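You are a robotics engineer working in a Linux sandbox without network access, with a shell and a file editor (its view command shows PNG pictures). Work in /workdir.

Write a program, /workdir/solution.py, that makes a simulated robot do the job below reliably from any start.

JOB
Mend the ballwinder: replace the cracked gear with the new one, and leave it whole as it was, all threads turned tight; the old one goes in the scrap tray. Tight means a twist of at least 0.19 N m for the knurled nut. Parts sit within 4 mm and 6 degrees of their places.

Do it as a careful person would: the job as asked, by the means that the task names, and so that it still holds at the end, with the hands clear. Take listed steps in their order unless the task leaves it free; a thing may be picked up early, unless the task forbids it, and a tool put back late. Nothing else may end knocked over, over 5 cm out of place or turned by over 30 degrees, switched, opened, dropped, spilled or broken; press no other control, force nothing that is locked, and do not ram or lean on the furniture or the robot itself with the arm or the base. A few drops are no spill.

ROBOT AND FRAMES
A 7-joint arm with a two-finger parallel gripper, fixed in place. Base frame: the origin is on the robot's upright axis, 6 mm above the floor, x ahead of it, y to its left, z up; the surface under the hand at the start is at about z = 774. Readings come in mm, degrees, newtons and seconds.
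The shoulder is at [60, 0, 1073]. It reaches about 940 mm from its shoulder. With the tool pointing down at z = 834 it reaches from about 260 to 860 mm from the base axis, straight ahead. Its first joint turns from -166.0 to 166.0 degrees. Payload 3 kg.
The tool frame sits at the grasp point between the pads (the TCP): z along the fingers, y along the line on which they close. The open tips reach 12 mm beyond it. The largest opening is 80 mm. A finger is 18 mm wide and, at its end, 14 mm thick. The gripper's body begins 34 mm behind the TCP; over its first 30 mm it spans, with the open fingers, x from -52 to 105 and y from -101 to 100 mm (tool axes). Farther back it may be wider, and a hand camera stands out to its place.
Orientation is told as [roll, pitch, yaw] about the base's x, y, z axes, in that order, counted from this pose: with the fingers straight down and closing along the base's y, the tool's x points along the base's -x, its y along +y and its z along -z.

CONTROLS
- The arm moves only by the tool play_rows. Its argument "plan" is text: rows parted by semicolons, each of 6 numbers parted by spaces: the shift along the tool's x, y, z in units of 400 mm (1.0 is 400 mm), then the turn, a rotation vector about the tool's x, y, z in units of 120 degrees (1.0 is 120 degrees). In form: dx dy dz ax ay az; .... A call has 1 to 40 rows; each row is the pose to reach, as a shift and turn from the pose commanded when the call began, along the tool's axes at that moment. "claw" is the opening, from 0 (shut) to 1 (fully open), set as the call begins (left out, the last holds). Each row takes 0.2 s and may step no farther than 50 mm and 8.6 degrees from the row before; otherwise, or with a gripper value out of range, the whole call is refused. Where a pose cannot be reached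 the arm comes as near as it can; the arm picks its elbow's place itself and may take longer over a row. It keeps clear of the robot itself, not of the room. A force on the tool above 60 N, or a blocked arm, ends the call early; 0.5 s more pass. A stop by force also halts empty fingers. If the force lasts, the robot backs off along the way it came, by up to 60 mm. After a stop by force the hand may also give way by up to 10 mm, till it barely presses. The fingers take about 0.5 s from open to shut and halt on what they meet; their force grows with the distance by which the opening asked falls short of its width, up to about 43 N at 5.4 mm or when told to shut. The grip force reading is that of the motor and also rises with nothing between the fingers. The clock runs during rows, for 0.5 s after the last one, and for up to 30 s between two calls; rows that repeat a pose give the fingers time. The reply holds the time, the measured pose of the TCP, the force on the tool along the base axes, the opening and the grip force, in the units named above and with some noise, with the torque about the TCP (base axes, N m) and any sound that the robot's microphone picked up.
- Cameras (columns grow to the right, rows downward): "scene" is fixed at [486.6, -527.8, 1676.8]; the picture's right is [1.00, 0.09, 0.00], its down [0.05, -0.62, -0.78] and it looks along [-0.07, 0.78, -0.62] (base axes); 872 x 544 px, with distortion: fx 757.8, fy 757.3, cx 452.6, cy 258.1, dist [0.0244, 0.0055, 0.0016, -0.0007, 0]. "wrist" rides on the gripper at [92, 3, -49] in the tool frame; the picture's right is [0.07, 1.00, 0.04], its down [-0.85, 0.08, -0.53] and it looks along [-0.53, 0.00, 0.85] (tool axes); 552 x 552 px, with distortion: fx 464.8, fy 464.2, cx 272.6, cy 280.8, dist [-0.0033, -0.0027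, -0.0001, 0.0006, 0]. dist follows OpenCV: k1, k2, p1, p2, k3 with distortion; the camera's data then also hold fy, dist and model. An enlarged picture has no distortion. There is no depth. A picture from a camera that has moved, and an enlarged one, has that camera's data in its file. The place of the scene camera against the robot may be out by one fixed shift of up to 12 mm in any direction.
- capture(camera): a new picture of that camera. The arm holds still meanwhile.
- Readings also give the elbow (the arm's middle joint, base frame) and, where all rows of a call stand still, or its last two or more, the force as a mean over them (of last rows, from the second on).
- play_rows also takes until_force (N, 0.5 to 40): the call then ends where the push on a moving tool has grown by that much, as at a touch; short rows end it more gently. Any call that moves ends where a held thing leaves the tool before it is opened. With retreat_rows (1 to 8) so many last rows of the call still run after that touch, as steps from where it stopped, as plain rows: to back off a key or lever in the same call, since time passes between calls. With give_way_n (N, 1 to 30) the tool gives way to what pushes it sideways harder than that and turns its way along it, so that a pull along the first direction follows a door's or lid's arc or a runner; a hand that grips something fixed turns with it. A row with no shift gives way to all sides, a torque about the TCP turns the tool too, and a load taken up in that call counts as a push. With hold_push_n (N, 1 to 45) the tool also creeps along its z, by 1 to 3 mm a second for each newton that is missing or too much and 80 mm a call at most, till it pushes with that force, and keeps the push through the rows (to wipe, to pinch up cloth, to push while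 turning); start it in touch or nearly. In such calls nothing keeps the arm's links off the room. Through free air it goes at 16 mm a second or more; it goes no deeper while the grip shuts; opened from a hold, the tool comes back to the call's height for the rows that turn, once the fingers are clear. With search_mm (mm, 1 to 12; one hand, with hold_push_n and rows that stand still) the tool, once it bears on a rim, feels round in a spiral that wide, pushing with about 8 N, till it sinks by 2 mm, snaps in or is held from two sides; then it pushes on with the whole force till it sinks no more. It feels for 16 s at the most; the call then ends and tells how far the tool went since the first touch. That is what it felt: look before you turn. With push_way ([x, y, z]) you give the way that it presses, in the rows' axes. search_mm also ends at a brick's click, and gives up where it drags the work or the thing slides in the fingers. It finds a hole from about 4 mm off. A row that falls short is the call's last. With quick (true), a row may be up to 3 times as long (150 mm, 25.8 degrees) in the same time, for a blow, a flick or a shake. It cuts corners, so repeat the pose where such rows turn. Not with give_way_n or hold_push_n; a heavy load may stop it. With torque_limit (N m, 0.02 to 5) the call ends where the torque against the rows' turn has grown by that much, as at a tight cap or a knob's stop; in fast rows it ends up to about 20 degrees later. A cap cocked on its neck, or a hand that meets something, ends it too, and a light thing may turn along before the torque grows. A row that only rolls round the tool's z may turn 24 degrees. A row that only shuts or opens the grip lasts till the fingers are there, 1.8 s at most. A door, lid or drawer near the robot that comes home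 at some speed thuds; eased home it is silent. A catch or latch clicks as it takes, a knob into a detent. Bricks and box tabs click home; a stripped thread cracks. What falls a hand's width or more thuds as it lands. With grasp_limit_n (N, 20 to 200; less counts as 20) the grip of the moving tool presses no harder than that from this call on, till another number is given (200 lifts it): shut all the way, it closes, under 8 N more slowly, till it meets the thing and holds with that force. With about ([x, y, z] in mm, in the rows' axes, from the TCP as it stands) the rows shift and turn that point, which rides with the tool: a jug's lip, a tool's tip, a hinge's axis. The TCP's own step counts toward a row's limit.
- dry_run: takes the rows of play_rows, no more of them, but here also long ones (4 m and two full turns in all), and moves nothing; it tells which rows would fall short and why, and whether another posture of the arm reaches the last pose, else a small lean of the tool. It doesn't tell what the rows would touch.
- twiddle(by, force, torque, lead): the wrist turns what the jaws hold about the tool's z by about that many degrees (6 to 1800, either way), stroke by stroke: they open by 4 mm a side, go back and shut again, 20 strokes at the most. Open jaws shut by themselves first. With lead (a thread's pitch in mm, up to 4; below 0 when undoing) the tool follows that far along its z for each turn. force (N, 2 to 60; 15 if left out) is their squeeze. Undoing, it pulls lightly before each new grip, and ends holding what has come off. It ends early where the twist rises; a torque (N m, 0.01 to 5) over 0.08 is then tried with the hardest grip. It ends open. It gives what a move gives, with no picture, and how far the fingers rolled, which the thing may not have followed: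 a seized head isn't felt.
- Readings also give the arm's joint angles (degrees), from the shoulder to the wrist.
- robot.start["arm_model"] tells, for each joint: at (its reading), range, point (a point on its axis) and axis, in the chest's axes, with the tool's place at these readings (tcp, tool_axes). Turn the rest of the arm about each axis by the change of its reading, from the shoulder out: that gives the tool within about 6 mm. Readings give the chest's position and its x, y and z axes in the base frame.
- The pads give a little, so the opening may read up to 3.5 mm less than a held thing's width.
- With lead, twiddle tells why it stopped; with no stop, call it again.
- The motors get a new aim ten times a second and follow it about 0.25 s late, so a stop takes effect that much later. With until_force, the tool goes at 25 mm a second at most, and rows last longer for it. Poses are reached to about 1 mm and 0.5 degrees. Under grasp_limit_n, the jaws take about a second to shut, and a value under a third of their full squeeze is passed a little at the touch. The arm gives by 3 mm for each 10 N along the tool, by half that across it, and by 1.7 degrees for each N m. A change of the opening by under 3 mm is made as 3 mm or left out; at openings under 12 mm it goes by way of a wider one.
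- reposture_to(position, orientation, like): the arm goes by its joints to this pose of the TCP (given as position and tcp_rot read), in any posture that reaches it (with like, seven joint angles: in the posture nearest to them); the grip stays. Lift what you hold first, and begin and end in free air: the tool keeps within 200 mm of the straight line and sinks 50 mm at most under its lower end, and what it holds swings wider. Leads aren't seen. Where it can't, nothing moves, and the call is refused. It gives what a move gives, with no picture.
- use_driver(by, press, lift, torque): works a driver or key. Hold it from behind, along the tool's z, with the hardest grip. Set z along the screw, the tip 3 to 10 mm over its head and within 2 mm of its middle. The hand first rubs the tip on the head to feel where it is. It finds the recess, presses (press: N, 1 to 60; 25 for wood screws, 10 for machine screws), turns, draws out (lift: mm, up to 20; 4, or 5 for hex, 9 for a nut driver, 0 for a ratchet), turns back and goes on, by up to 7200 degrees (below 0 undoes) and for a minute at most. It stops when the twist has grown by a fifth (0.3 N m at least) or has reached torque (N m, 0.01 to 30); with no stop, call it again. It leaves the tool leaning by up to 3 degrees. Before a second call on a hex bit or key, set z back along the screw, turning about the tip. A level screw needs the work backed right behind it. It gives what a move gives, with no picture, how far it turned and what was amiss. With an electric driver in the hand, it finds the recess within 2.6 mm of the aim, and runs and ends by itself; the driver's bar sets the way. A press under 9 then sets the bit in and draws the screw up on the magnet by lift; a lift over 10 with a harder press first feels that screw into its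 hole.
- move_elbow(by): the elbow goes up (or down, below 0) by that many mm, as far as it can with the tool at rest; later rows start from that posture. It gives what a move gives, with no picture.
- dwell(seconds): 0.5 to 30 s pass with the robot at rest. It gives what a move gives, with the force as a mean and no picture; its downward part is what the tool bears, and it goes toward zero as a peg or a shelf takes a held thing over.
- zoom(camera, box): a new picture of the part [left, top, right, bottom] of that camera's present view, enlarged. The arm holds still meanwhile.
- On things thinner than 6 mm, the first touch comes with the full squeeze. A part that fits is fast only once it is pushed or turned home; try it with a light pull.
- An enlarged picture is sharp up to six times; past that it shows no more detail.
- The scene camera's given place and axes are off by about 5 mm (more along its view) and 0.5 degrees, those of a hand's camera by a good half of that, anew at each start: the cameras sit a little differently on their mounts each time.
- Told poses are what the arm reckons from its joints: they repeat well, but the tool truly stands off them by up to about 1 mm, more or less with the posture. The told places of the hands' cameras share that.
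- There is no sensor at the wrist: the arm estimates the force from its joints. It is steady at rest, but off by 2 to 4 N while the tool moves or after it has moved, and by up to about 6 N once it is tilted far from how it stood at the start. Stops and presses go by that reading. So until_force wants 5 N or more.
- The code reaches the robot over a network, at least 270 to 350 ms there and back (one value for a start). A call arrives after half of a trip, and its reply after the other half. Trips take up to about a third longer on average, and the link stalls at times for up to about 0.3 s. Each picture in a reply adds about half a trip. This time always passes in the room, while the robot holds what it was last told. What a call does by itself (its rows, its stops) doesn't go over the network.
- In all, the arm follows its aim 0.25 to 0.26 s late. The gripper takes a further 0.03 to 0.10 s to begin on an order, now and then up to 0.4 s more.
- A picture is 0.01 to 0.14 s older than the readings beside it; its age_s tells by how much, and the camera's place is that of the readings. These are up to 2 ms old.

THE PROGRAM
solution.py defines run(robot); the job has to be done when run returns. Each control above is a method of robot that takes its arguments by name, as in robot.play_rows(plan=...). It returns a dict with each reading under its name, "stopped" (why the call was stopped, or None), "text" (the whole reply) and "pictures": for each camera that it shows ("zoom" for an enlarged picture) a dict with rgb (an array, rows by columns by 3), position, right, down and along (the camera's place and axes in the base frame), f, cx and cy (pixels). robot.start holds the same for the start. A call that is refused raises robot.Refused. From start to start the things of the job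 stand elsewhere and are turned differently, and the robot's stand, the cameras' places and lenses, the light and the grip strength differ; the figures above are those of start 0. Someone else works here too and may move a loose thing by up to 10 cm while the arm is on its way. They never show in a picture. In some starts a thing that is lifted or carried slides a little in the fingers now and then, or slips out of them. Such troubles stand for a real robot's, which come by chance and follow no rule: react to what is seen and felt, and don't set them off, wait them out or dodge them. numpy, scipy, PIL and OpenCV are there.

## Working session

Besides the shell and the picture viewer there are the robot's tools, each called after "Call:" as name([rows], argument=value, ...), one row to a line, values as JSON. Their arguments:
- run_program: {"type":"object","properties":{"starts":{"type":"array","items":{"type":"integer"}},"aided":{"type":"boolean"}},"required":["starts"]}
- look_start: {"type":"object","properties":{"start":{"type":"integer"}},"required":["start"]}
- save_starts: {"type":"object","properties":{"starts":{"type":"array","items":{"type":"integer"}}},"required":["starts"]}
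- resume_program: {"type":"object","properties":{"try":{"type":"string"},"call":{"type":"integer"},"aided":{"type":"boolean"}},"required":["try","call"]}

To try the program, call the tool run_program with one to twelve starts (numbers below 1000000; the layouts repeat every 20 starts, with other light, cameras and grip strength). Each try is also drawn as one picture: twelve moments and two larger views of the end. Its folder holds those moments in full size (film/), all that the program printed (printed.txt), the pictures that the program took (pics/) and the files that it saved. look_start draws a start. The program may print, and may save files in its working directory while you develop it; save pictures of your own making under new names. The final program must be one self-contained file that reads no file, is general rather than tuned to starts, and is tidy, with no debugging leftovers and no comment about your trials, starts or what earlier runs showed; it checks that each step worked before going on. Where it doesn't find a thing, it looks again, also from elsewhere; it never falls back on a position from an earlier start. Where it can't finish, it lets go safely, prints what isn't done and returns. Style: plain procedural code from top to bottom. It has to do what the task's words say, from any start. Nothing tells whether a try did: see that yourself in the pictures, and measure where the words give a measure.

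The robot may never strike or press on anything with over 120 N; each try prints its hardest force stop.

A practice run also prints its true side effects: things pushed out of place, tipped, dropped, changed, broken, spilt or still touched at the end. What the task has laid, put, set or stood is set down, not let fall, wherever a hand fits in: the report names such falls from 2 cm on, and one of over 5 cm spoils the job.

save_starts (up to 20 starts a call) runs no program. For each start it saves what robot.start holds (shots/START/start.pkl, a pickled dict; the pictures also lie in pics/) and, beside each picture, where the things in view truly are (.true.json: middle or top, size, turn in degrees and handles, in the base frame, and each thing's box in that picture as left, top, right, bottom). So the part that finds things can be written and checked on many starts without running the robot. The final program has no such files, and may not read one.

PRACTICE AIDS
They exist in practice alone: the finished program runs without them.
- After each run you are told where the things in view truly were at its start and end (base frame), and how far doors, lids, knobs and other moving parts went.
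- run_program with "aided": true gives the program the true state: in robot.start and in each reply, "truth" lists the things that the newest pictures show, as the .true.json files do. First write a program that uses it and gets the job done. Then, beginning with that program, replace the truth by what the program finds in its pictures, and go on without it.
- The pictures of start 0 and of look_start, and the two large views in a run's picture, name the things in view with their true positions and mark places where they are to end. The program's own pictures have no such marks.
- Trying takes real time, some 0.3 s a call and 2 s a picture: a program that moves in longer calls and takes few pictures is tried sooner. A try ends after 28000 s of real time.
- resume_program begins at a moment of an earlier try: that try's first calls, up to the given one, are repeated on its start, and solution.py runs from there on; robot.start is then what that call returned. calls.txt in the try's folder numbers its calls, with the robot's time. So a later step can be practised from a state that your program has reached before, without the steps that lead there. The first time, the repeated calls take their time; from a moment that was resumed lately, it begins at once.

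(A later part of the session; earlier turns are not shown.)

```bash
cd /workdir && cat src/a_geom.py src/b_parts.py src/c_vision.py
```

```text
"""Mends the ballwinder: takes it apart, scraps the cracked gear, fits the new one and puts it together again.

Things are found by laying the outlines of simple models on the edges in the wrist camera's pictures. Poses are
4 x 4 matrices in the base frame, in mm. All that is known at a moment is kept in the dict called job.
"""
import itertools

import cv2
import numpy as np
from scipy.ndimage import maximum_filter1d
from scipy.optimize import least_squares
from scipy.spatial.transform import Rotation

UP = np.array([0.0, 0.0, 1.0])
FINGERS_DOWN = np.diag([-1.0, 1.0, -1.0])


# ---------------------------------------------------------------- frames

def turn(axis, degrees):
    return Rotation.from_euler(axis, degrees, degrees=True).as_matrix()


def frame(place=(0, 0, 0), axes=np.eye(3)):
    pose = np.eye(4)
    pose[:3, :3], pose[:3, 3] = axes, place
    return pose


def level(place, yaw):
    return frame(place, turn('z', yaw))


def apply(pose, points):
    return np.asarray(points, float) @ pose[:3, :3].T + pose[:3, 3]


def nudged(pose, change):
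    """The pose shifted by change[:3] (mm) and turned in place by change[3:] (degrees)."""
    spin = Rotation.from_rotvec(change[3:6], degrees=True).as_matrix()
    return frame(pose[:3, 3] + change[:3], spin @ pose[:3, :3])


def raised(pose, height):
    return frame(height * UP) @ pose


def spun(pose, degrees):
    return frame(pose[:3, 3], turn('z', degrees) @ pose[:3, :3])


def difference(pose, other):
    """The shift and turn that nudge the other pose into this one."""
    spin = Rotation.from_matrix(pose[:3, :3] @ other[:3, :3].T).as_rotvec(degrees=True)
    return np.r_[pose[:3, 3] - other[:3, 3], spin]


def distance(pose, other):
    return np.linalg.norm(pose[:3, 3] - other[:3, 3])


def remoteness(pose, other):
    """The distance, with three degrees of turn counted as another mm."""
    return np.linalg.norm(difference(pose, other) / np.repeat([1, 3], 3))


def nearest_on(path, pose):
    """The pose that is nearest to this one on the straight lines that lead up to the path's poses."""
    spans = [(start, difference(end, start)) for start, end in zip(path, path[1:])]
    feet = [nudged(start, span * min(1, difference(pose, start) @ span / (span @ span + 1e-9)))
            for start, span in spans]
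    return min(feet, key=lambda foot: np.linalg.norm(difference(foot, pose)))


def yaw_of(pose):
    return np.degrees(np.arctan2(pose[1, 0], pose[0, 0]))


def tilt_of(pose):
    return np.degrees(np.arccos(np.clip(pose[2, 2], -1, 1)))


def wrap(angle, period=360.0):
    return (angle + period / 2) % period - period / 2


def unit(vectors):
    return vectors / np.maximum(np.linalg.norm(vectors, axis=-1, keepdims=True), 1e-9)


# ---------------------------------------------------------------- shapes

def circle(radius, z, x=0.0, y=0.0):
    angles = np.linspace(0, 2 * np.pi, 36, endpoint=False)
    return np.c_[x + radius * np.cos(angles), y + radius * np.sin(angles), np.full(36, z)]


def rectangle(x0, x1, y0, y1, z):
    return np.array([[x0, y0, z], [x1, y0, z], [x1, y1, z], [x0, y1, z]], float)


def solid(low, high, creases='top side'):
    """A convex body between two outlines. Edges that aren't creases show only against the background."""
    count = len(low)
    low_next, high_next = np.roll(low, -1, 0), np.roll(high, -1, 0)
    side = unit(np.cross(low_next - low, high - low))
    up = np.tile(UP, (count, 1))
    normals = np.vstack([side, UP, -UP])
    return dict(start=np.vstack([low, high, low]), end=np.vstack([low_next, high_next, high]),
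                left=np.vstack([side, side, side]), right=np.vstack([-up, up, np.roll(side, 1, 0)]),
                crease=np.repeat([True, 'top' in creases, 'side' in creases], count),
                bodies=[(normals, np.sum(normals * np.vstack([low, high[0], low[0]]), 1))])


def cone(r0, r1, z0, z1, x=0.0, y=0.0, creases='top'):
    return solid(circle(r0, z0, x, y), circle(r1, z1, x, y), creases)


def block(x0, x1, y0, y1, z0, z1, creases='top side'):
    return solid(rectangle(x0, x1, y0, y1, z0), rectangle(x0, x1, y0, y1, z1), creases)


def rim(outline, facing=UP):
    """The edge of a hole in a flat face."""
    face = np.tile(facing, (len(outline), 1))
    return dict(start=outline, end=np.roll(outline, -1, 0), left=face, right=face,
                crease=np.ones(len(outline), bool), bodies=[])


def placed(shape, pose):
    scale = np.linalg.norm(pose[:3, 0])
    axes, place = pose[:3, :3] / scale, pose[:3, 3]
    return dict(start=apply(pose, shape['start']), end=apply(pose, shape['end']),
                left=shape['left'] @ axes.T, right=shape['right'] @ axes.T, crease=shape['crease'],
                bodies=[(normals @ axes.T, scale * reach + normals @ axes.T @ place)
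                        for normals, reach in shape['bodies']])


def joined(*shapes):
    whole = {key: np.concatenate([shape[key] for shape in shapes]) for key in shapes[0] if key != 'bodies'}
    return dict(whole, bodies=[body for shape in shapes for body in shape['bodies']])


def screen(shape):
    """The shape as something that only hides what lies behind it."""
    return {key: value if key == 'bodies' else value[:0] for key, value in shape.items()}


def clearances(bodies, points):
    """About how far each point lies outside of each body."""
    return np.array([(points @ normals.T - reach).max(-1) for normals, reach in bodies])


def headroom(bodies, points, margin):
    """How far the points can sink until one of them is only the margin away from a body."""
    room = np.inf
    for normals, reach in bodies:
        slope = np.where(abs(normals[:, 2]) < 1e-9, 1e-9, normals[:, 2])
        cuts = (points @ normals.T - reach - margin) / slope
        top, bottom = cuts[:, slope > 0].max(1), cuts[:, slope < 0].min(1)
        room = top[top < bottom].min(initial=room)
    return room


# ---------------------------------------------------------------- the ballwinder's parts
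# Sizes are in mm for a winder of nominal size; the true scale is measured by the camera. Each part's
# frame is at the middle of its foot. The winder's is under the cover's middle, x from crank to spool.

CRANK_X, GEAR_X, SPOOL_X = -48.2, 9.7, 48.2
SPOOL_TOP = 120.8
TOOTH_PITCH = 18.0
THREAD_LEAD = 1.0
SEATED, STARTED = 2.5, 9.0  # how far over its seat a part may seem to be, and a nut or spool that is well on its way
BOARD_HEIGHT = 24.0
TABLE_HEIGHT = 774.0  # only to aim the first look


def tooth_outline(width, z):
    half = np.array([[20.5, 1.85 * width, z], [23.5, 1.6 * width, z], [26.0, 0.6 * width, z]])
    return np.vstack([half * [1, -1, 1], half[::-1]])


TOOTH = joined(solid(tooth_outline(0.36, 0), tooth_outline(1, 1.9), ''),
               solid(tooth_outline(1, 1.9), tooth_outline(1, 5.7), ''),
               solid(tooth_outline(1, 5.7), tooth_outline(0.36, 7.6), ''))
GEAR_BLANK = joined(screen(cone(21, 21, 0, 7.6)), rim(circle(21, 7.6)), cone(8.6, 8.6, 7.6, 20.1, creases=''),
                    cone(8.6, 7.7, 20.1, 21), rim(circle(4, 21)), rim(circle(21, 0), -UP), rim(circle(4.5, 0), -UP))
GEAR = joined(GEAR_BLANK, *[placed(TOOTH, level((0, 0, 0), angle)) for angle in np.arange(9, 360, TOOTH_PITCH)])
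COVER = joined(block(-90, 90, -42.1, 42.1, 0.5, 3), block(-5.4, 5.4, -20.2, 20.2, 3, 14.8),
               rim(circle(11.5, 3, CRANK_X)), rim(circle(11.5, 3, SPOOL_X)))
SPOOL = joined(cone(26.9, 26.9, 0, 3.7), cone(18.2, 15.4, 3.7, 74.5, creases=''), cone(15.4, 13.5, 74.5, 78.5),
               rim(circle(9, 0), -UP))
CRANK = joined(block(-12.5, 12.5, -12.5, 12.5, 0, 9.5), rim(rectangle(-7.4, 7.4, -7.4, 7.4, 9.5)),
               block(-57.4, -12.5, -6.5, 6.5, 1.1, 8.8), cone(7.5, 7.5, 8.8, 32.7, -49.9, creases=''),
               cone(7.5, 5.7, 32.7, 35.5, -49.9), rim(rectangle(-7.4, 7.4, -7.4, 7.4, 0), -UP))
NUT = joined(cone(8.1, 8.1, 0, 6.9), cone(13.6, 13.6, 6.9, 15.8, creases=''), cone(13.2, 12.5, 15.8, 17.3),
             rim(circle(3.1, 17.3)), rim(circle(3.1, 0), -UP))
CASE = joined(block(-95.4, 118.8, -45.8, 45.8, 0, 13, ''),
              block(-90, 90, -42.1, -39.4, 13, 38.2), block(-90, 90, 39.4, 42.1, 13, 38.2),
              block(-90, -87.3, -42.1, 42.1, 13, 38.2), block(87.3, 90, -42.1, 42.1, 13, 38.2),
              rim(circle(30.6, 23, CRANK_X)), screen(cone(30.6, 30.6, 15, 23, CRANK_X)),
              cone(10.6, 10.6, 23, 59, CRANK_X, creases=''), screen(cone(9.8, 8, 59, 69, CRANK_X)),
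              cone(2.8, 2.8, 69, 80.5, CRANK_X, creases=''),
              cone(10.6, 10.6, 23, 41.2, SPOOL_X), cone(7.7, 7.7, 41.2, 63.3, SPOOL_X, creases=''),
              cone(7.7, 6, 63.3, 66.1, SPOOL_X), rim(circle(4, 66.1, SPOOL_X)))
YARN_GUIDE = cone(10, 10, 13, 83, 108, 30)
TRAY = joined(rim(np.vstack([circle(10.5, 19, 29.5 * x, 29.5 * y)[np.arange(9 * k, 9 * k + 10, 3) % 36]
                             for k, (x, y) in enumerate([(1, 1), (-1, 1), (-1, -1), (1, -1)])])),
              rim(rectangle(-30, 30, -30, 30, 0), -UP),
              *[placed(screen(block(35, 38, -35, 35, 0, 17)), level((0, 0, 0), yaw)) for yaw in range(0, 360, 90)])

# seat: its place on the winder; pin: how far it has to rise from there to be free; grip: the height of the grasp
# point; width: what the pads hold there; across: the hand's yaw on it; period: a turn that leaves it alike;
# twists: the turns to try when it is held up on its way down the pin; berth: where along the front of the board it
# is best parked, and the length and depth of table that it needs.
GEAR_FACTS = dict(shape=GEAR_BLANK, seat=(GEAR_X, 0, 15.1), pin=25, grip=21.5, width=15.5, across=0,
                  period=TOOTH_PITCH, twists=(-5, 5, -10), berth=(250, 80, 80))
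PARTS = {
    'spool': dict(shape=SPOOL, seat=(SPOOL_X, 0, 42.3), pin=25, grip=62, width=31.3, across=0,
                  period=10, twists=(-12, 12), berth=(145, 80, 80)),
    'nut': dict(shape=NUT, seat=(CRANK_X, 0, 69.3), pin=12, grip=17, width=25, across=0,
                period=10, twists=(-20,), berth=(-260, 60, 60)),
    'crank': dict(shape=CRANK, seat=(CRANK_X, 0, 59.7), pin=22, grip=13.5, width=23.9, across=0,
                  period=360, twists=(-6, 6, -15, 15, -30, 30), berth=(-180, 80, 80)),
    'cover': dict(shape=COVER, seat=(0, 0, 38.4), pin=43, grip=16.8, width=10.5, across=90,
                  period=360, twists=(-1.5, 1.5), berth=(-20, 200, 110)),
    'old gear': GEAR_FACTS,
    'new gear': GEAR_FACTS,
}

# Where a part that has fallen over can be taken: the middle between the pads, the line on which they close (the
# part's y, turned about its x by a roll and then about its z by one of the yaws), and the width.
ALL_ROUND = range(0, 180, 15)
PINCHES = {
    'spool': [((0, 0, 60), 0, ALL_ROUND, 31.5), ((0, 0, 35), 0, ALL_ROUND, 33.3)],
    'nut': [((0, 0, 12), 0, ALL_ROUND, 25), ((0, 0, 8.6), 90, [0], 17)],
    'crank': [((0, 0, 5), 0, [0], 23.9), ((-50, 0, 25), 0, ALL_ROUND, 14.5), ((-28, 0, 5), 0, [0], 12.5),
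              ((-28, 0, 5), 90, [0], 7.5), ((0, 0, 5), 90, [0], 9.3)],
    'cover': [((0, 0, 10), 0, [90], 10.5)],
    **dict.fromkeys(('old gear', 'new gear'), [((0, 0, 15), 0, ALL_ROUND, 15.5), ((0, 0, 4), 0, ALL_ROUND, 50.5),
                                               ((0, 0, 10.5), 90, [0], 20.7)]),
}


def drooping(degrees):
    """The crank's pose on its seat, where without the nut its arm sinks."""
    return frame((0.15 * degrees, 0, 0.15 * degrees), turn('y', -degrees))


def shape_of(job, name, without=None):
    if name != 'winder':
        return TRAY if name == 'tray' else PARTS[name]['shape']
    shapes = {part: PARTS[part]['shape'] for part in job['fitted'] if part != without}
    if 'crank' in shapes and job['fitted'].get('nut') != 0:
        shapes['crank'] = placed(screen(CRANK), drooping(9))
    return joined(CASE, *[placed(shape, raised(frame(PARTS[part]['seat']), job['fitted'][part]))
                          for part, shape in shapes.items()])


def sized(job, pose):
    return pose @ np.diag([job['scale']] * 3 + [1.0])


def on_winder(job, place):
    return job['where']['winder'] @ frame(np.array(place) * job['scale'])


def seat_of(job, name):
    return on_winder(job, PARTS[name]['seat'])


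def on_pin(job, name):
    return raised(seat_of(job, name), job['fitted'][name])


def bulk_of(job, name):
    return joined(GEAR_BLANK, cone(26, 26, 0, 7.6)) if 'gear' in name else shape_of(job, name)


def corners_of(job, name, pose):
    return apply(sized(job, pose), bulk_of(job, name)['start'])


def resting(job, name, place, axes):
    """The pose of a thing, turned like this, that has its middle over the place and its lowest point at that height."""
    corners = corners_of(job, name, frame(axes=axes))
    return frame(place - np.r_[(corners.min(0) + corners.max(0))[:2] / 2, corners[:, 2].min()], axes)


def is_round(name):
    return name in PARTS and PARTS[name]['period'] < 90


def stands(job, pose):
    """Whether this is an upright pose on the table, on the board or in the tray."""
    return tilt_of(pose) < 6 and pose[2, 3] < job['board'][2, 3] + 10

# ---------------------------------------------------------------- matching shapes to pictures

ON_THE_LEVEL, ANY_WAY = (3, 3, 0.3, 0, 0, 3), (3, 3, 3, 1, 1, 3)  # how freely a fit may shift and turn


def tool_pose(reading):
    return frame(reading['position'], turn('xyz', reading['tcp_rot']) @ FINGERS_DOWN)


def edge_maps(image):
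    """For eight directions, how much of an edge lies within two pixels of each pixel (0 to 250)."""
    dx, dy = (cv2.Sobel(image, -1, *order, scale=1 / 8) for order in ((1, 0), (0, 1)))
    slopes = [np.linalg.norm(np.cos(a) * dx + np.sin(a) * dy, axis=2) for a in np.float32(np.arange(8) * np.pi / 8)]
    clean = [np.maximum(slopes[k] - 1.5 * slopes[k - 4], 0) for k in range(8)]
    maps = [cv2.dilate(np.uint8(250 * edge ** 2 / (edge ** 2 + 12)), np.ones((3, 3))) for edge in clean]
    return np.pad([cv2.blur(edge, (3, 3)) for edge in maps], ((0, 0), (1, 1), (1, 1)), constant_values=50)


def take_picture(job, camera):
    picture, reading = job['robot'].capture(camera=camera)['pictures'][camera], job['reading']
    left, _, right = np.linalg.svd(np.c_[picture['right'], picture['down'], picture['along']])
    gap = reading['gripper_width'] / 2
    finger = solid(rectangle(-12, 12, gap - 0.5, gap + 30, -34), rectangle(-10, 10, gap - 0.5, gap + 16, 13))
    fingers = placed(joined(finger, placed(finger, level((0, 0, 0), 180))), tool_pose(reading))
    image = cv2.GaussianBlur(np.asarray(picture['rgb'], np.float32), (0, 0), 0.8)
    return dict(camera=camera, image=image, edges=edge_maps(image),
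                told=frame(picture['position'], left @ right), hiding=fingers['bodies'],
                focal=np.array([picture['f'], picture.get('fy', picture['f'])]),
                centre=np.array([picture['cx'], picture['cy']]), dist=picture.get('dist', np.zeros(5)))


def shrunk(view, factor):
    """The picture with fewer pixels, in which a rough pose is near enough to be found."""
    if factor > 0.95:
        return view
    image = cv2.resize(view['image'], None, fx=factor, fy=factor, interpolation=cv2.INTER_AREA)
    image = cv2.GaussianBlur(image, (0, 0), 0.81 - 0.8 * factor ** 2)
    return dict(view, image=image, edges=edge_maps(image), focal=view['focal'] * factor,
                centre=(view['centre'] + 0.5) * factor - 0.5)


def eye_of(job, view):
    return view['told'] @ job['mount'] if view['camera'] == 'wrist' else view['told']


def project(job, view, points):
    eye = eye_of(job, view)
    local = (points - eye[:3, 3]) @ eye[:3, :3]
    depth = np.maximum(local[..., 2], 1.0)
    x, y = local[..., 0] / depth, local[..., 1] / depth
    k1, k2, p1, p2, _ = view['dist']
    r2 = np.minimum(x * x + y * y, 1.0)
    gain = 1 + k1 * r2 + k2 * r2 * r2 + np.clip(2 * (p1 * y + p2 * x), -0.1, 0.1)
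    return np.stack([x * gain + p2 * r2, y * gain + p1 * r2], -1) * view['focal'] + view['centre']


def in_picture(view, pixels, margin=3):
    return np.all((pixels > margin) & (pixels < np.array(view['image'].shape[1::-1]) - 1 - margin), -1)


def hidden(bodies, points, eye):
    behind = np.zeros(len(points), bool)
    for normals, reach in bodies:
        slope = (eye - points) @ normals.T
        cut = (reach - 0.1 - points @ normals.T) / np.where(abs(slope) < 1e-9, 1e-9, slope)
        behind |= np.where(slope < 0, cut, 0).max(1, initial=0) < np.where(slope >= 0, cut, 1).min(1, initial=1)
    return behind


def behind(job, view, shape, pose):
    """The same picture, knowing that this shape hides a part of it."""
    return dict(view, hiding=view['hiding'] + placed(screen(shape), sized(job, pose))['bodies'])


def in_sight(job, view, points):
    return in_picture(view, project(job, view, points)) & ~hidden(view['hiding'], points, eye_of(job, view)[:3, 3])


def colours_at(view, pixels):
    grid = pixels.astype(np.float32).reshape(len(pixels), -1, 2)
    colours = cv2.remap(view['image'], grid, None, cv2.INTER_CUBIC, borderMode=cv2.BORDER_REPLICATE)
    return colours.reshape(*pixels.shape[:-1], 3)


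def outline(job, view, shape, pose, count=600, whole=False):
    """Points spread over the edges that the shape shows, and those edges' normals in the picture. Unless the
    whole is asked for, only the points that are in the picture and not behind something else."""
    to_base = sized(job, pose)
    eye = apply(np.linalg.inv(to_base), eye_of(job, view)[:3, 3])
    left, right = (np.sum((eye - shape['start']) * shape[side], 1) > 0 for side in ('left', 'right'))
    shown = (left != right) | (left & shape['crease'])
    start, end = shape['start'][shown], shape['end'][shown]
    run_of = project(job, view, apply(to_base, end)) - project(job, view, apply(to_base, start))
    lengths = np.clip(np.linalg.norm(run_of, axis=1), 1e-6, 900)
    total = np.cumsum(lengths)
    marks = np.arange(0, total[-1], max(2.5, total[-1] / count))
    edge = np.searchsorted(total, marks)
    points = end[edge] + (start - end)[edge] * ((total[edge] - marks) / lengths[edge])[:, None]
    seen = (whole or in_sight(job, view, apply(to_base, points))) & ~hidden(shape['bodies'], points, eye)
    return points[seen], (unit(run_of)[edge, ::-1] * [-1, 1])[seen]


def edge_shares(job, view, points, normals, shifts, count):
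    """For each shift, how well some of an outline's points then lie on the picture's edges."""
    eye, maps, every = eye_of(job, view), view['edges'], max(1, len(points) // count)
    local = np.float32((points[::every] - eye[:3, 3]) @ eye[:3, :3]).T[:, :, None]
    local = local + np.float32(eye[:3, :3].T @ shifts.T)[:, None]
    depth = np.maximum(local[2], 1)
    columns, rows = (np.clip(local[k] / depth * float(view['focal'][k]) + float(view['centre'][k] + 1.5),
                             0, maps.shape[2 - k] - 1).astype(np.int32) for k in (0, 1))
    direction = np.int32(np.round(np.arctan2(normals[::every, 1:], normals[::every, :1]) * 8 / np.pi) % 8)
    found = maps.take((direction * maps.shape[1] + rows) * maps.shape[2] + columns)
    return found.mean(0, dtype=np.float32) / 250 - 0.5 / np.sqrt(len(points))


def search(job, views, shape, poses, shifts, keep):
    """The few poses, out of every pose with every shift, whose outline lies best on the pictures' edges."""
    found = []
    for pose in poses:
        outlines = [outline(job, view, shape, pose, 260, whole=shifts.max() > 20) for view in views]
        if min(len(points) for points, _ in outlines) < 12:
            continue
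        left = shifts
        for count, survivors in ((20, 10 + len(shifts) // 20), (260, 1)):
            scores = sum(edge_shares(job, view, apply(sized(job, pose), points), normals, left, count)
                         for view, (points, normals) in zip(views, outlines))
            left = left[np.argsort(-scores)[:survivors]]
        found.append((scores.max(), frame(left[0]) @ pose))
    best = []
    for _, pose in sorted(found, key=lambda item: -item[0]):
        if len(best) < keep and all(np.abs((pose - other)[:3] * [25, 25, 25, 1]).max() > 3 for other in best):
            best.append(pose)
    return best


def nearest_edges(view, pixels, normals, reach):
    """How far along each normal the likeliest edge lies, and how much it is to be trusted (0 to 1)."""
    steps = np.arange(-reach - 1.5, reach + 1.6, 0.5)
    lines = pixels[:, None] + normals[:, None] * steps[:, None]
    aside = (normals[:, ::-1] * [1, -1])[:, None]
    before, middle, after = (colours_at(view, lines + k * aside) for k in (-1, 0, 1))
    profile = (before + middle + after) / 3
    slope = np.linalg.norm(profile[:, 2:] - profile[:, :-2], axis=2)
    askew = np.linalg.norm(after - before, axis=2)[:, 2:-2] / 2
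    low, peak, high = slope[:, :-2], slope[:, 1:-1], slope[:, 2:]
    strength = np.where((peak > low) & (peak >= high) & (peak > 1.7 * askew) & (peak > 1.5), peak, 0)
    offsets = steps[2:-2] + np.clip(0.25 * (low - high) / np.minimum(low - 2 * peak + high, -1e-6), -0.5, 0.5)
    choice = np.arange(len(pixels)), np.argmax(strength ** 0.6 * np.exp(-2 * (offsets / reach) ** 2), 1)
    return offsets[choice], strength[choice] ** 2 / (strength[choice] ** 2 + 9)


def misfits(job, view, shape, trials, reach):
    """For the outline at the first pose: how its points move at the others, and the nearest edges."""
    points, normals = outline(job, view, shape, trials[0])
    if len(points) < 12:
        return np.zeros((0, len(trials) - 1)), np.zeros(0), np.zeros(0)
    pixels = np.array([project(job, view, apply(sized(job, trial), points)) for trial in trials])
    return np.sum((pixels[1:] - pixels[0]) * normals, 2).T, *nearest_edges(view, pixels[0], normals, reach)


def fit(job, views, shape, pose, spread, axes=np.eye(3)):
    """Slides the outline onto the pictures' edges; spread tells how freely each shift and turn (along the
    axes) may go. Gives the share of the outline that lies on an edge, and the pose."""
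    basis = np.kron(np.eye(2), axes) * np.asarray(spread, float)
    change = np.zeros(6)
    for reach in (6, 4, 3, 2, 2):
        trials = [nudged(pose, basis @ (change + step)) for step in np.vstack([np.zeros(6), 0.01 * np.eye(6)])]
        rows, offsets, trust = map(np.concatenate, zip(*[misfits(job, view, shape, trials, reach) for view in views]))
        if not len(rows):
            return 0.0, pose
        rows, step = rows / 0.01, np.zeros(6)
        for _ in range(5):
            weight = trust / (1 + ((offsets - rows @ step) / (0.4 * reach)) ** 2) ** 2
            step = np.linalg.solve(rows.T * weight @ rows + np.eye(6), rows.T @ (weight * offsets) - change)
        change += step
    return float(np.mean(trust * (abs(offsets - rows @ step) < 1))), nudged(pose, basis @ change)


def best_of(fits):
    return max(fits, key=lambda item: item[0], default=(0.0, None))


def share_in_sight(job, views, shape, pose):
    seen, whole = (sum(len(outline(job, view, shape, pose, whole=flag)[0]) for view in views) for flag in (False, True))
    return seen / whole


def square_grid(half, step):
    line = np.arange(-np.ceil(half / step), np.ceil(half / step) + 1) * step
    return np.stack(np.meshgrid(line, line, 0.0, indexing='ij'), -1).reshape(-1, 3)


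def match(job, view, shape, guess, reach, swing, spread=ON_THE_LEVEL):
    """Fits of the shape within reach (mm) and swing (degrees about the upright) of the guess."""
    step = 3.5 * np.linalg.norm(guess[:3, 3] - view['told'][:3, 3]) / view['focal'][0]
    radius = np.linalg.norm((shape['start'] @ guess[:3, :3].T)[:, :2], axis=1).max()
    turns = np.linspace(-swing, swing, 1 + 2 * int(np.ceil(np.radians(swing) * radius / (1.8 * step))))
    tiles = square_grid(max(reach - 50, 0), 100)
    poses = [nudged(guess, np.r_[tile, 0, 0, angle]) for tile in tiles for angle in turns
             if in_picture(view, project(job, view, guess[:3, 3] + tile), -60)]
    rough = search(job, [view], shape, poses, square_grid(min(reach, 50), step), 2 if reach < 20 else 6)
    return [(quality * min(1, (4 if reach < 20 else 2) * share_in_sight(job, [view], shape, pose)), pose)
            for quality, pose in (fit(job, [view], shape, pose, spread) for pose in rough)]


def black_share(job, views, points):
    """The share of the points that look black or dark grey."""
    black = [False]
    for view in views:
        colours = colours_at(view, project(job, view, points))[in_sight(job, view, points)]
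        light, white = colours.max(1), np.percentile(view['image'][::8, ::8], 95)
        black += list((light < 0.6 * white) & (colours.min(1) > 0.65 * light - 6))
    return np.mean(black)


def tooth_wave(job, view, pose, radius, teeth):
    """The ripple of light along a gear's teeth, as a complex number: angle 0 if one lies on the pose's x axis."""
    angles = np.linspace(0, 2 * np.pi, 24 * teeth, endpoint=False)
    face = np.full(len(angles), 7.6 * (apply(np.linalg.inv(pose), view['told'][:3, 3])[2] > 0))
    wave = 0
    for ring in (radius - 1, radius, radius + 1):
        points = apply(sized(job, pose), np.c_[ring * np.cos(angles), ring * np.sin(angles), face])
        light = colours_at(view, project(job, view, points))[:, 0].clip(1).reshape(teeth, 24) ** 2
        seen = in_sight(job, view, points).reshape(teeth, 24).all(1, keepdims=True)
        wave += np.mean((seen * light / light.mean(1, keepdims=True)).ravel() * np.exp(1j * teeth * angles)) / 3
    return wave
```

```bash
cd /workdir && cat src/d_motion.py; cat src/0*.py
```

```text
# ---------------------------------------------------------------- moving the arm

SHOULDER = np.array([60.0, 0.0, 1073.0])
FINGERTIP = 12.0
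MOST_LEAN = 60
BLOCKED = 1000.0
# Points on the hand in the tool frame: the underside and the flanks of its body, the camera, and a lug opposite.
HAND = np.vstack([[(x, y, -34) for x in np.linspace(-32, 32, 10) for y in np.linspace(-101, 101, 21)],
                  [(x, y, z) for x in (-32, 32) for y in np.linspace(-101, 101, 15) for z in range(-50, -100, -15)],
                  [(x, y, -38) for x in np.linspace(62, 106, 7) for y in np.linspace(-30, 30, 7)],
                  [(x, y, z) for x in (-53, 106) for y in np.linspace(-30, 30, 7) for z in (-47, -60, -75)]])


class Mishap(Exception):
    """A step did not work out."""


def hand(place, yaw):
    """Fingers down, with the wrist camera looking toward yaw."""
    return frame(place, turn('z', yaw) @ FINGERS_DOWN)


def hand_yaw(pose):
    return np.degrees(np.arctan2(-pose[0, 1], pose[1, 1]))


def bearing(pose):
    return np.degrees(np.arctan2(pose[1, 3] - SHOULDER[1], pose[0, 3] - SHOULDER[0]))


def wrist_of(pose):
    """The middle of the wrist joint, and the direction in which the hand's axis is set off from it."""
    root = pose @ frame(-207 * UP)
    forearm = turn('z', bearing(root)) @ (0.85, 0, -0.5)
    aside = unit(forearm - pose[:3, 2] * (forearm @ pose[:3, 2]))
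    return root[:3, 3] - 88 * aside, aside


def wrist_turn(pose):
    """How far the last joint is from the middle of its range, which spans some 160 degrees either way."""
    x, y, _ = wrist_of(pose)[1] @ pose[:3, :3]
    return wrap(np.degrees(np.arctan2(-y, -x)) - 45)


def overreach(pose):
    return max(0.0, np.linalg.norm(wrist_of(pose)[0] - SHOULDER) - 690)


def way(start, end, stride=40.0, twist=8.0):
    """Poses from start to end, with the wrist turning the way round that its range allows."""
    shift = end[:3, 3] - start[:3, 3]
    spin = wrist_turn(end) - wrist_turn(start) + wrap(bearing(end) - bearing(start))
    spin += wrap(hand_yaw(end) - hand_yaw(start) - spin)
    lean = difference(spun(end, -spin), start)[3:]
    count = int(np.ceil(max(np.linalg.norm(shift) / stride, (abs(spin) + np.linalg.norm(lean)) / twist, 1)))
    return [spun(nudged(start, part * np.r_[shift, lean]), part * spin) for part in np.arange(1, count + 1) / count]


def plan_of(job, poses):
    """Rows for these poses, as text, and by how many degrees each is turned from the present one."""
    steps = np.linalg.inv(job['aim']) @ np.array(poses)
    spins = Rotation.from_matrix(steps[:, :3, :3]).as_rotvec(degrees=True)
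    rows = [' '.join(f'{value:.6f}' for value in row) for row in np.c_[steps[:, :3, 3] / 400, spins / 120]]
    return rows, np.linalg.norm(spins, axis=1)


def play(job, poses, **options):
    """Leads the tool through the poses. Tells whether it was stopped on the way."""
    stopped = False
    while poses and not stopped:
        rows, turns = plan_of(job, poses[:40])
        count = 1 + np.argmax(np.r_[turns[:-1] > 155, True])
        try:
            reading = job['reading'] = job['robot'].play_rows(plan='; '.join(rows[:count]), **options)
        except job['robot'].Refused as refusal:
            raise Mishap(f'a move was refused: {refusal}') from refusal
        stopped = bool(reading['stopped']) or 'out of reach' in reading['text']
        if stopped and "on the row's line" in reading['text']:
            job['aim'] = nearest_on([job['aim']] + poses[:count], tool_pose(reading))
        else:
            job['aim'] = tool_pose(reading) if stopped else poses[count - 1]
        name, poses = job['held'], poses[count:]
        if name and reading['gripper_width'] < 0.3 * PARTS[name]['width']:
            job['held'], job['where'][name] = None, tool_pose(reading) @ job['grip']
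            raise Mishap(f'the {name} slipped out of the fingers')
    return stopped


def trim(job):
    """In free air, draws the pose taken to be commanded toward the measured one, so that errors don't add up."""
    job['aim'] = nudged(job['aim'], 0.3 * difference(tool_pose(job['reading']), job['aim']))


def set_jaws(job, gap, force=200):
    play(job, [job['aim']], claw=min(gap / 80, 1.0), grasp_limit_n=force)
    return job['reading']['gripper_width']


def feel(job, goal, force=8, stride=2.0):
    """Goes slowly toward the goal. Tells whether something was in the way."""
    return play(job, way(job['aim'], goal, stride), until_force=force)


def load(job):
    """The downward pull on the tool (N), from the force reading and from how far the arm gives."""
    return ((job['aim'][2, 3] - job['reading']['position'][2]) / 0.3 - job['reading']['wrist_force'][2]) / 2


def comes_free(job, rise, force, stride):
    """Pulls gently upward. Tells whether the gripped part came along by itself; if not, the pull is taken back."""
    start = job['aim']
    if not all(feel(job, raised(start, rise), force, stride) for _ in range(2)) and load(job) < 4.5:
        return True
    play(job, way(job['aim'], start, 3))
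    return False


def lower(job, goal, slow, beyond):
    """Comes straight down on the goal, gently for the last slow mm, and goes on until it touches or is beyond
    mm lower. Gives the height left over the goal."""
    top = raised(goal, job['aim'][2, 3] - goal[2, 3])
    near = raised(goal, min(slow, top[2, 3] - goal[2, 3]))
    play(job, way(job['aim'], top, 5) + way(top, near, 5) + way(near, raised(goal, -beyond), 2), until_force=8)
    return job['aim'][2, 3] - goal[2, 3]


def hand_points(pose, gap):
    fingers = [(x, side * (gap / 2 + share * (17 - z / 4)), z) for x in (-9, 0, 9) for side in (-1, 1)
               for share in (0, 0.5, 1) for z in range(12, -30, -5)]
    return apply(pose, np.vstack([HAND, fingers]))


def above(job, pose):
    """The pose raised until the hand and what it holds pass over the winder."""
    lowest = hand_points(pose, 80)[:, 2].min()
    if job['held']:
        lowest = min(lowest, corners_of(job, job['held'], pose @ job['grip'])[:, 2].min())
    top = corners_of(job, 'winder', job['where']['winder'])[:, 2].max()
    return raised(pose, max(0.0, top + 18 - lowest))


def in_reach(job, poses):
    return 'every row is in reach' in job['robot'].dry_run(plan='; '.join(plan_of(job, poses)[0]))['text']


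def gets_to(job, pose):
    return in_reach(job, way(job['aim'], above(job, pose), 100, 20) + [pose])


def best_in_reach(job, choices):
    """Of choices that begin with a cost and a pose of the hand, the cheapest that the arm gets to."""
    for choice in sorted(choices, key=lambda choice: choice[0])[:40]:
        if gets_to(job, choice[1]):
            return choice
    raise Mishap('the hand cannot get there')


def swung(heading, pitch):
    """The hand's pose with the arm half stretched toward the heading and raised at the shoulder by the pitch."""
    return frame(SHOULDER, turn('yz', (-pitch, heading))) @ hand((560, 0, 80), 0)


def reposture(job, pose, like):
    orientation = Rotation.from_matrix(pose[:3, :3] @ FINGERS_DOWN).as_euler('xyz', degrees=True)
    try:
        job['reading'] = job['robot'].reposture_to(position=pose[:3, 3].tolist(), orientation=orientation.tolist(),
                                                   like=[float(angle) for angle in like])
        job['aim'] = tool_pose(job['reading'])
    except job['robot'].Refused as refusal:
        print(f'Trouble: a change of posture was refused: {refusal}.')


def clear_mast(job):
    """If the arm is caught behind the camera mast of its own stand, swings it up and over to the front."""
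    if in_reach(job, [swung(heading, 0) for heading in np.linspace(bearing(job['aim']), 60, 12)]):
        return
    for heading, pitch in ((160, 0), (160, 80), (110, 80), (60, 80), (60, 40), (60, 0)):
        reposture(job, swung(heading, pitch), [heading, -pitch, 0, 105, 0, 75, 0])


def right_elbow(job):
    """Puts the elbow back on top, in steps and high up, since the hand sways meanwhile."""
    high = raised(above(job, job['aim']), 60)
    play(job, way(job['aim'], high, 20))
    angles = job['reading']['joint angles']
    upright = [bearing(frame(wrist_of(high)[0])), 0, 0, angles[3], 0, 180 - angles[3], -45 - wrist_turn(high)]
    for like in np.linspace(angles, upright, 2 + int(abs(angles[1]) / 25))[1:]:
        reposture(job, high, like)


def low_way(job, goal, hover):
    """Poses that take the held part to over the goal, no higher than needed, so that it cannot fall far."""
    corners, bodies = corners_of(job, job['held'], job['grip']), obstacles(job, job['held'])
    part = list(itertools.product(*np.linspace(corners.min(0), corners.max(0), 10).T))
    points = np.vstack([part, hand_points(np.eye(4), job['reading']['gripper_width'])])
    poses = [job['aim']] + way(job['aim'], goal, 15, 6)
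    heights = maximum_filter1d([pose[2, 3] - headroom(bodies, apply(pose, points), 16) for pose in poses], 3)
    heights = np.minimum(heights, [above(job, raised(pose, -500))[2, 3] for pose in poses])
    heights = np.r_[job['aim'][2, 3], heights, above(job, goal)[2, 3] if hover else heights[-1]]
    heights = np.minimum(np.maximum.accumulate(heights), np.maximum.accumulate(heights[::-1])[::-1])
    return [raised(pose, height - pose[2, 3]) for pose, height in zip([poses[0], *poses, goal], heights)]


def fly(job, goal, hover, **options):
    if job['held'] and min(tilt_of(job['aim']), tilt_of(goal)) > 165:
        corners = low_way(job, goal, hover)
    else:
        corners = [job['aim'], above(job, job['aim']), above(job, goal)]
    poses = [pose for start, end in zip(corners, corners[1:]) if np.abs(difference(end, start)).max() > 0.01
             for pose in way(start, end, 20 if job['held'] else 40)]
    play(job, poses or [job['aim']], **options)
    if job['reading']['stopped']:
        raise Mishap('the arm was stopped on its way')
    trim(job)


def travel(job, goal, hover=True, **options):
    """Through free air to above the goal. Unless it is to hover there, a hand with a part in it ends low. The elbow
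    creeps to the side as the arm moves about, and is righted before a joint comes to its end."""
    fly(job, goal, hover, **options)
    if abs(job['reading']['joint angles'][2]) > (65 if job['held'] else 45):
        right_elbow(job)
        fly(job, goal, hover)


def back_off(job):
    """Rises gently out of the work."""
    feel(job, raised(job['aim'], 45 if job['held'] else 30), stride=5)
    travel(job, job['aim'])


def obstacles(job, without=None):
    """The bodies that the hand has to keep off: the table, the board, walls for what stands round it, the things."""
    x, y = job['board size'] / 2
    room = joined(block(-999, 999, -999, 999, -99, -BOARD_HEIGHT), block(-x, x, -y, y, -BOARD_HEIGHT, 0),
                  block(-999, 999, y + 70, 999, -99, 250),
                  *[block(*side, front, 999, -99, top) for side in ((-999, -x - 70), (x + 70, 999))
                    for front, top in ((-y, 120), (-999, 0))])
    things = [placed(room, job['board']),
              placed(joined(shape_of(job, 'winder', without), YARN_GUIDE), sized(job, job['where']['winder']))]
    things += [placed(bulk_of(job, name), sized(job, pose)) for name, pose in job['where'].items()
               if name not in ('winder', without, *job['fitted'])]
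    return joined(*things)['bodies']


def awkwardness(job, bodies, pose, gap):
    """Next to nothing where hand and wrist are a centimetre clear of the bodies, the arm is at ease and nothing has
    gone wrong before; more than BLOCKED where they would touch."""
    arm = np.vstack([apply(pose, np.outer(range(-120, -270, -30), UP)), wrist_of(pose)[0]])
    room = np.c_[clearances(bodies, hand_points(pose, gap)), clearances(bodies, arm) - (50, 50, 55, 55, 55, 85)].min(1)
    outward = turn('z', bearing(pose))[:, 0] @ pose[:3, 2]
    return (np.sum((10 - room).clip(0) ** 2 + BLOCKED * (1 - room).clip(0)) + 2000 * max(0.0, outward - 0.6)
            + 5 * overreach(pose) + 100 * max(0.0, abs(wrist_turn(pose)) - 152)
            + 150 * sum(np.linalg.norm(np.delete(difference(pose, other), 2)) < 25 for other in job['failed'])
            + 0.02 * abs(wrist_turn(pose) - wrist_turn(job['aim'])))


def opening(job, name):
    return PARTS[name]['width'] * job['scale'] + (10 if name == 'nut' else 16)


def usual_grip(job, name):
    """A part's pose in the tool frame."""
    height = (PARTS[name]['grip'] - FINGERTIP) * job['scale'] + FINGERTIP
    return np.linalg.inv(hand(height * UP, PARTS[name]['across']))


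def hand_on(job, name, pose, grip):
    """The pose of the hand that has the part at this pose or, where that is handier, turned so that it is alike."""
    bodies = obstacles(job, name)
    tools = {angle: spun(pose, angle) @ np.linalg.inv(grip) for angle in np.arange(0, 360, PARTS[name]['period'])}
    return tools[min(tools, key=lambda angle: awkwardness(job, bodies, tools[angle], opening(job, name)) + (angle > 0))]


def is_handy(job, name):
    """Whether the usual grip gets at a part."""
    if name in job['fitted'] or not stands(job, job['where'][name]):
        return name in job['fitted']
    tool = hand_on(job, name, raised(job['where'][name], 4), usual_grip(job, name))
    return awkwardness(job, obstacles(job, name), tool, opening(job, name)) < BLOCKED and gets_to(job, tool)


def righted(job, name, grip):
    """The pose nearest to upright in which a part, held like this, meets level ground before the hand does."""
    leans = range(-MOST_LEAN, MOST_LEAN + 1, 5)
    poses = [(frame(axes=turn('y', lean) @ FINGERS_DOWN) @ grip, abs(lean)) for lean in leans]
    for pose, _ in sorted(poses, key=lambda item: tilt_of(item[0]) + item[1] / 10):
        pose = resting(job, name, np.zeros(3), spun(pose, -yaw_of(pose))[:3, :3])
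        if hand_points(pose @ np.linalg.inv(grip), 40)[:, 2].min() > 1:
            break
    return pose


def pinches(job, name):
    """Ways to take a part as it lies, each as its cost, the hand's pose and the width held. Those that get it nearest
    to upright cost least."""
    bodies, choices = obstacles(job), []
    for point, roll, yaws, width in PINCHES[name]:
        for yaw, lean, flip, depth in itertools.product(yaws, range(0, 360, 6), (0, 180), (5, 2)):
            axes = turn('yxz', (lean, roll, yaw)) @ turn('z', flip)
            held = frame(np.array(point) * job['scale'] - (FINGERTIP - depth) * axes[:, 2], axes)
            tool, gap = job['where'][name] @ held, width * job['scale'] + 10
            if tilt_of(tool) < 179 - MOST_LEAN or abs(tool[2, 1]) > 0.5:
                continue
            cost = max(awkwardness(job, bodies, raised(tool, rise), gap) for rise in (0, 10, 25))
            if cost < BLOCKED:
                cost += 8 * tilt_of(righted(job, name, np.linalg.inv(held))) - 50 * depth
                choices.append((cost + 100 * abs(tool[2, 1]) - tilt_of(tool) / 5, tool, gap - 10))
    return choicescat: 'src/0*.py': No such file or directory
```

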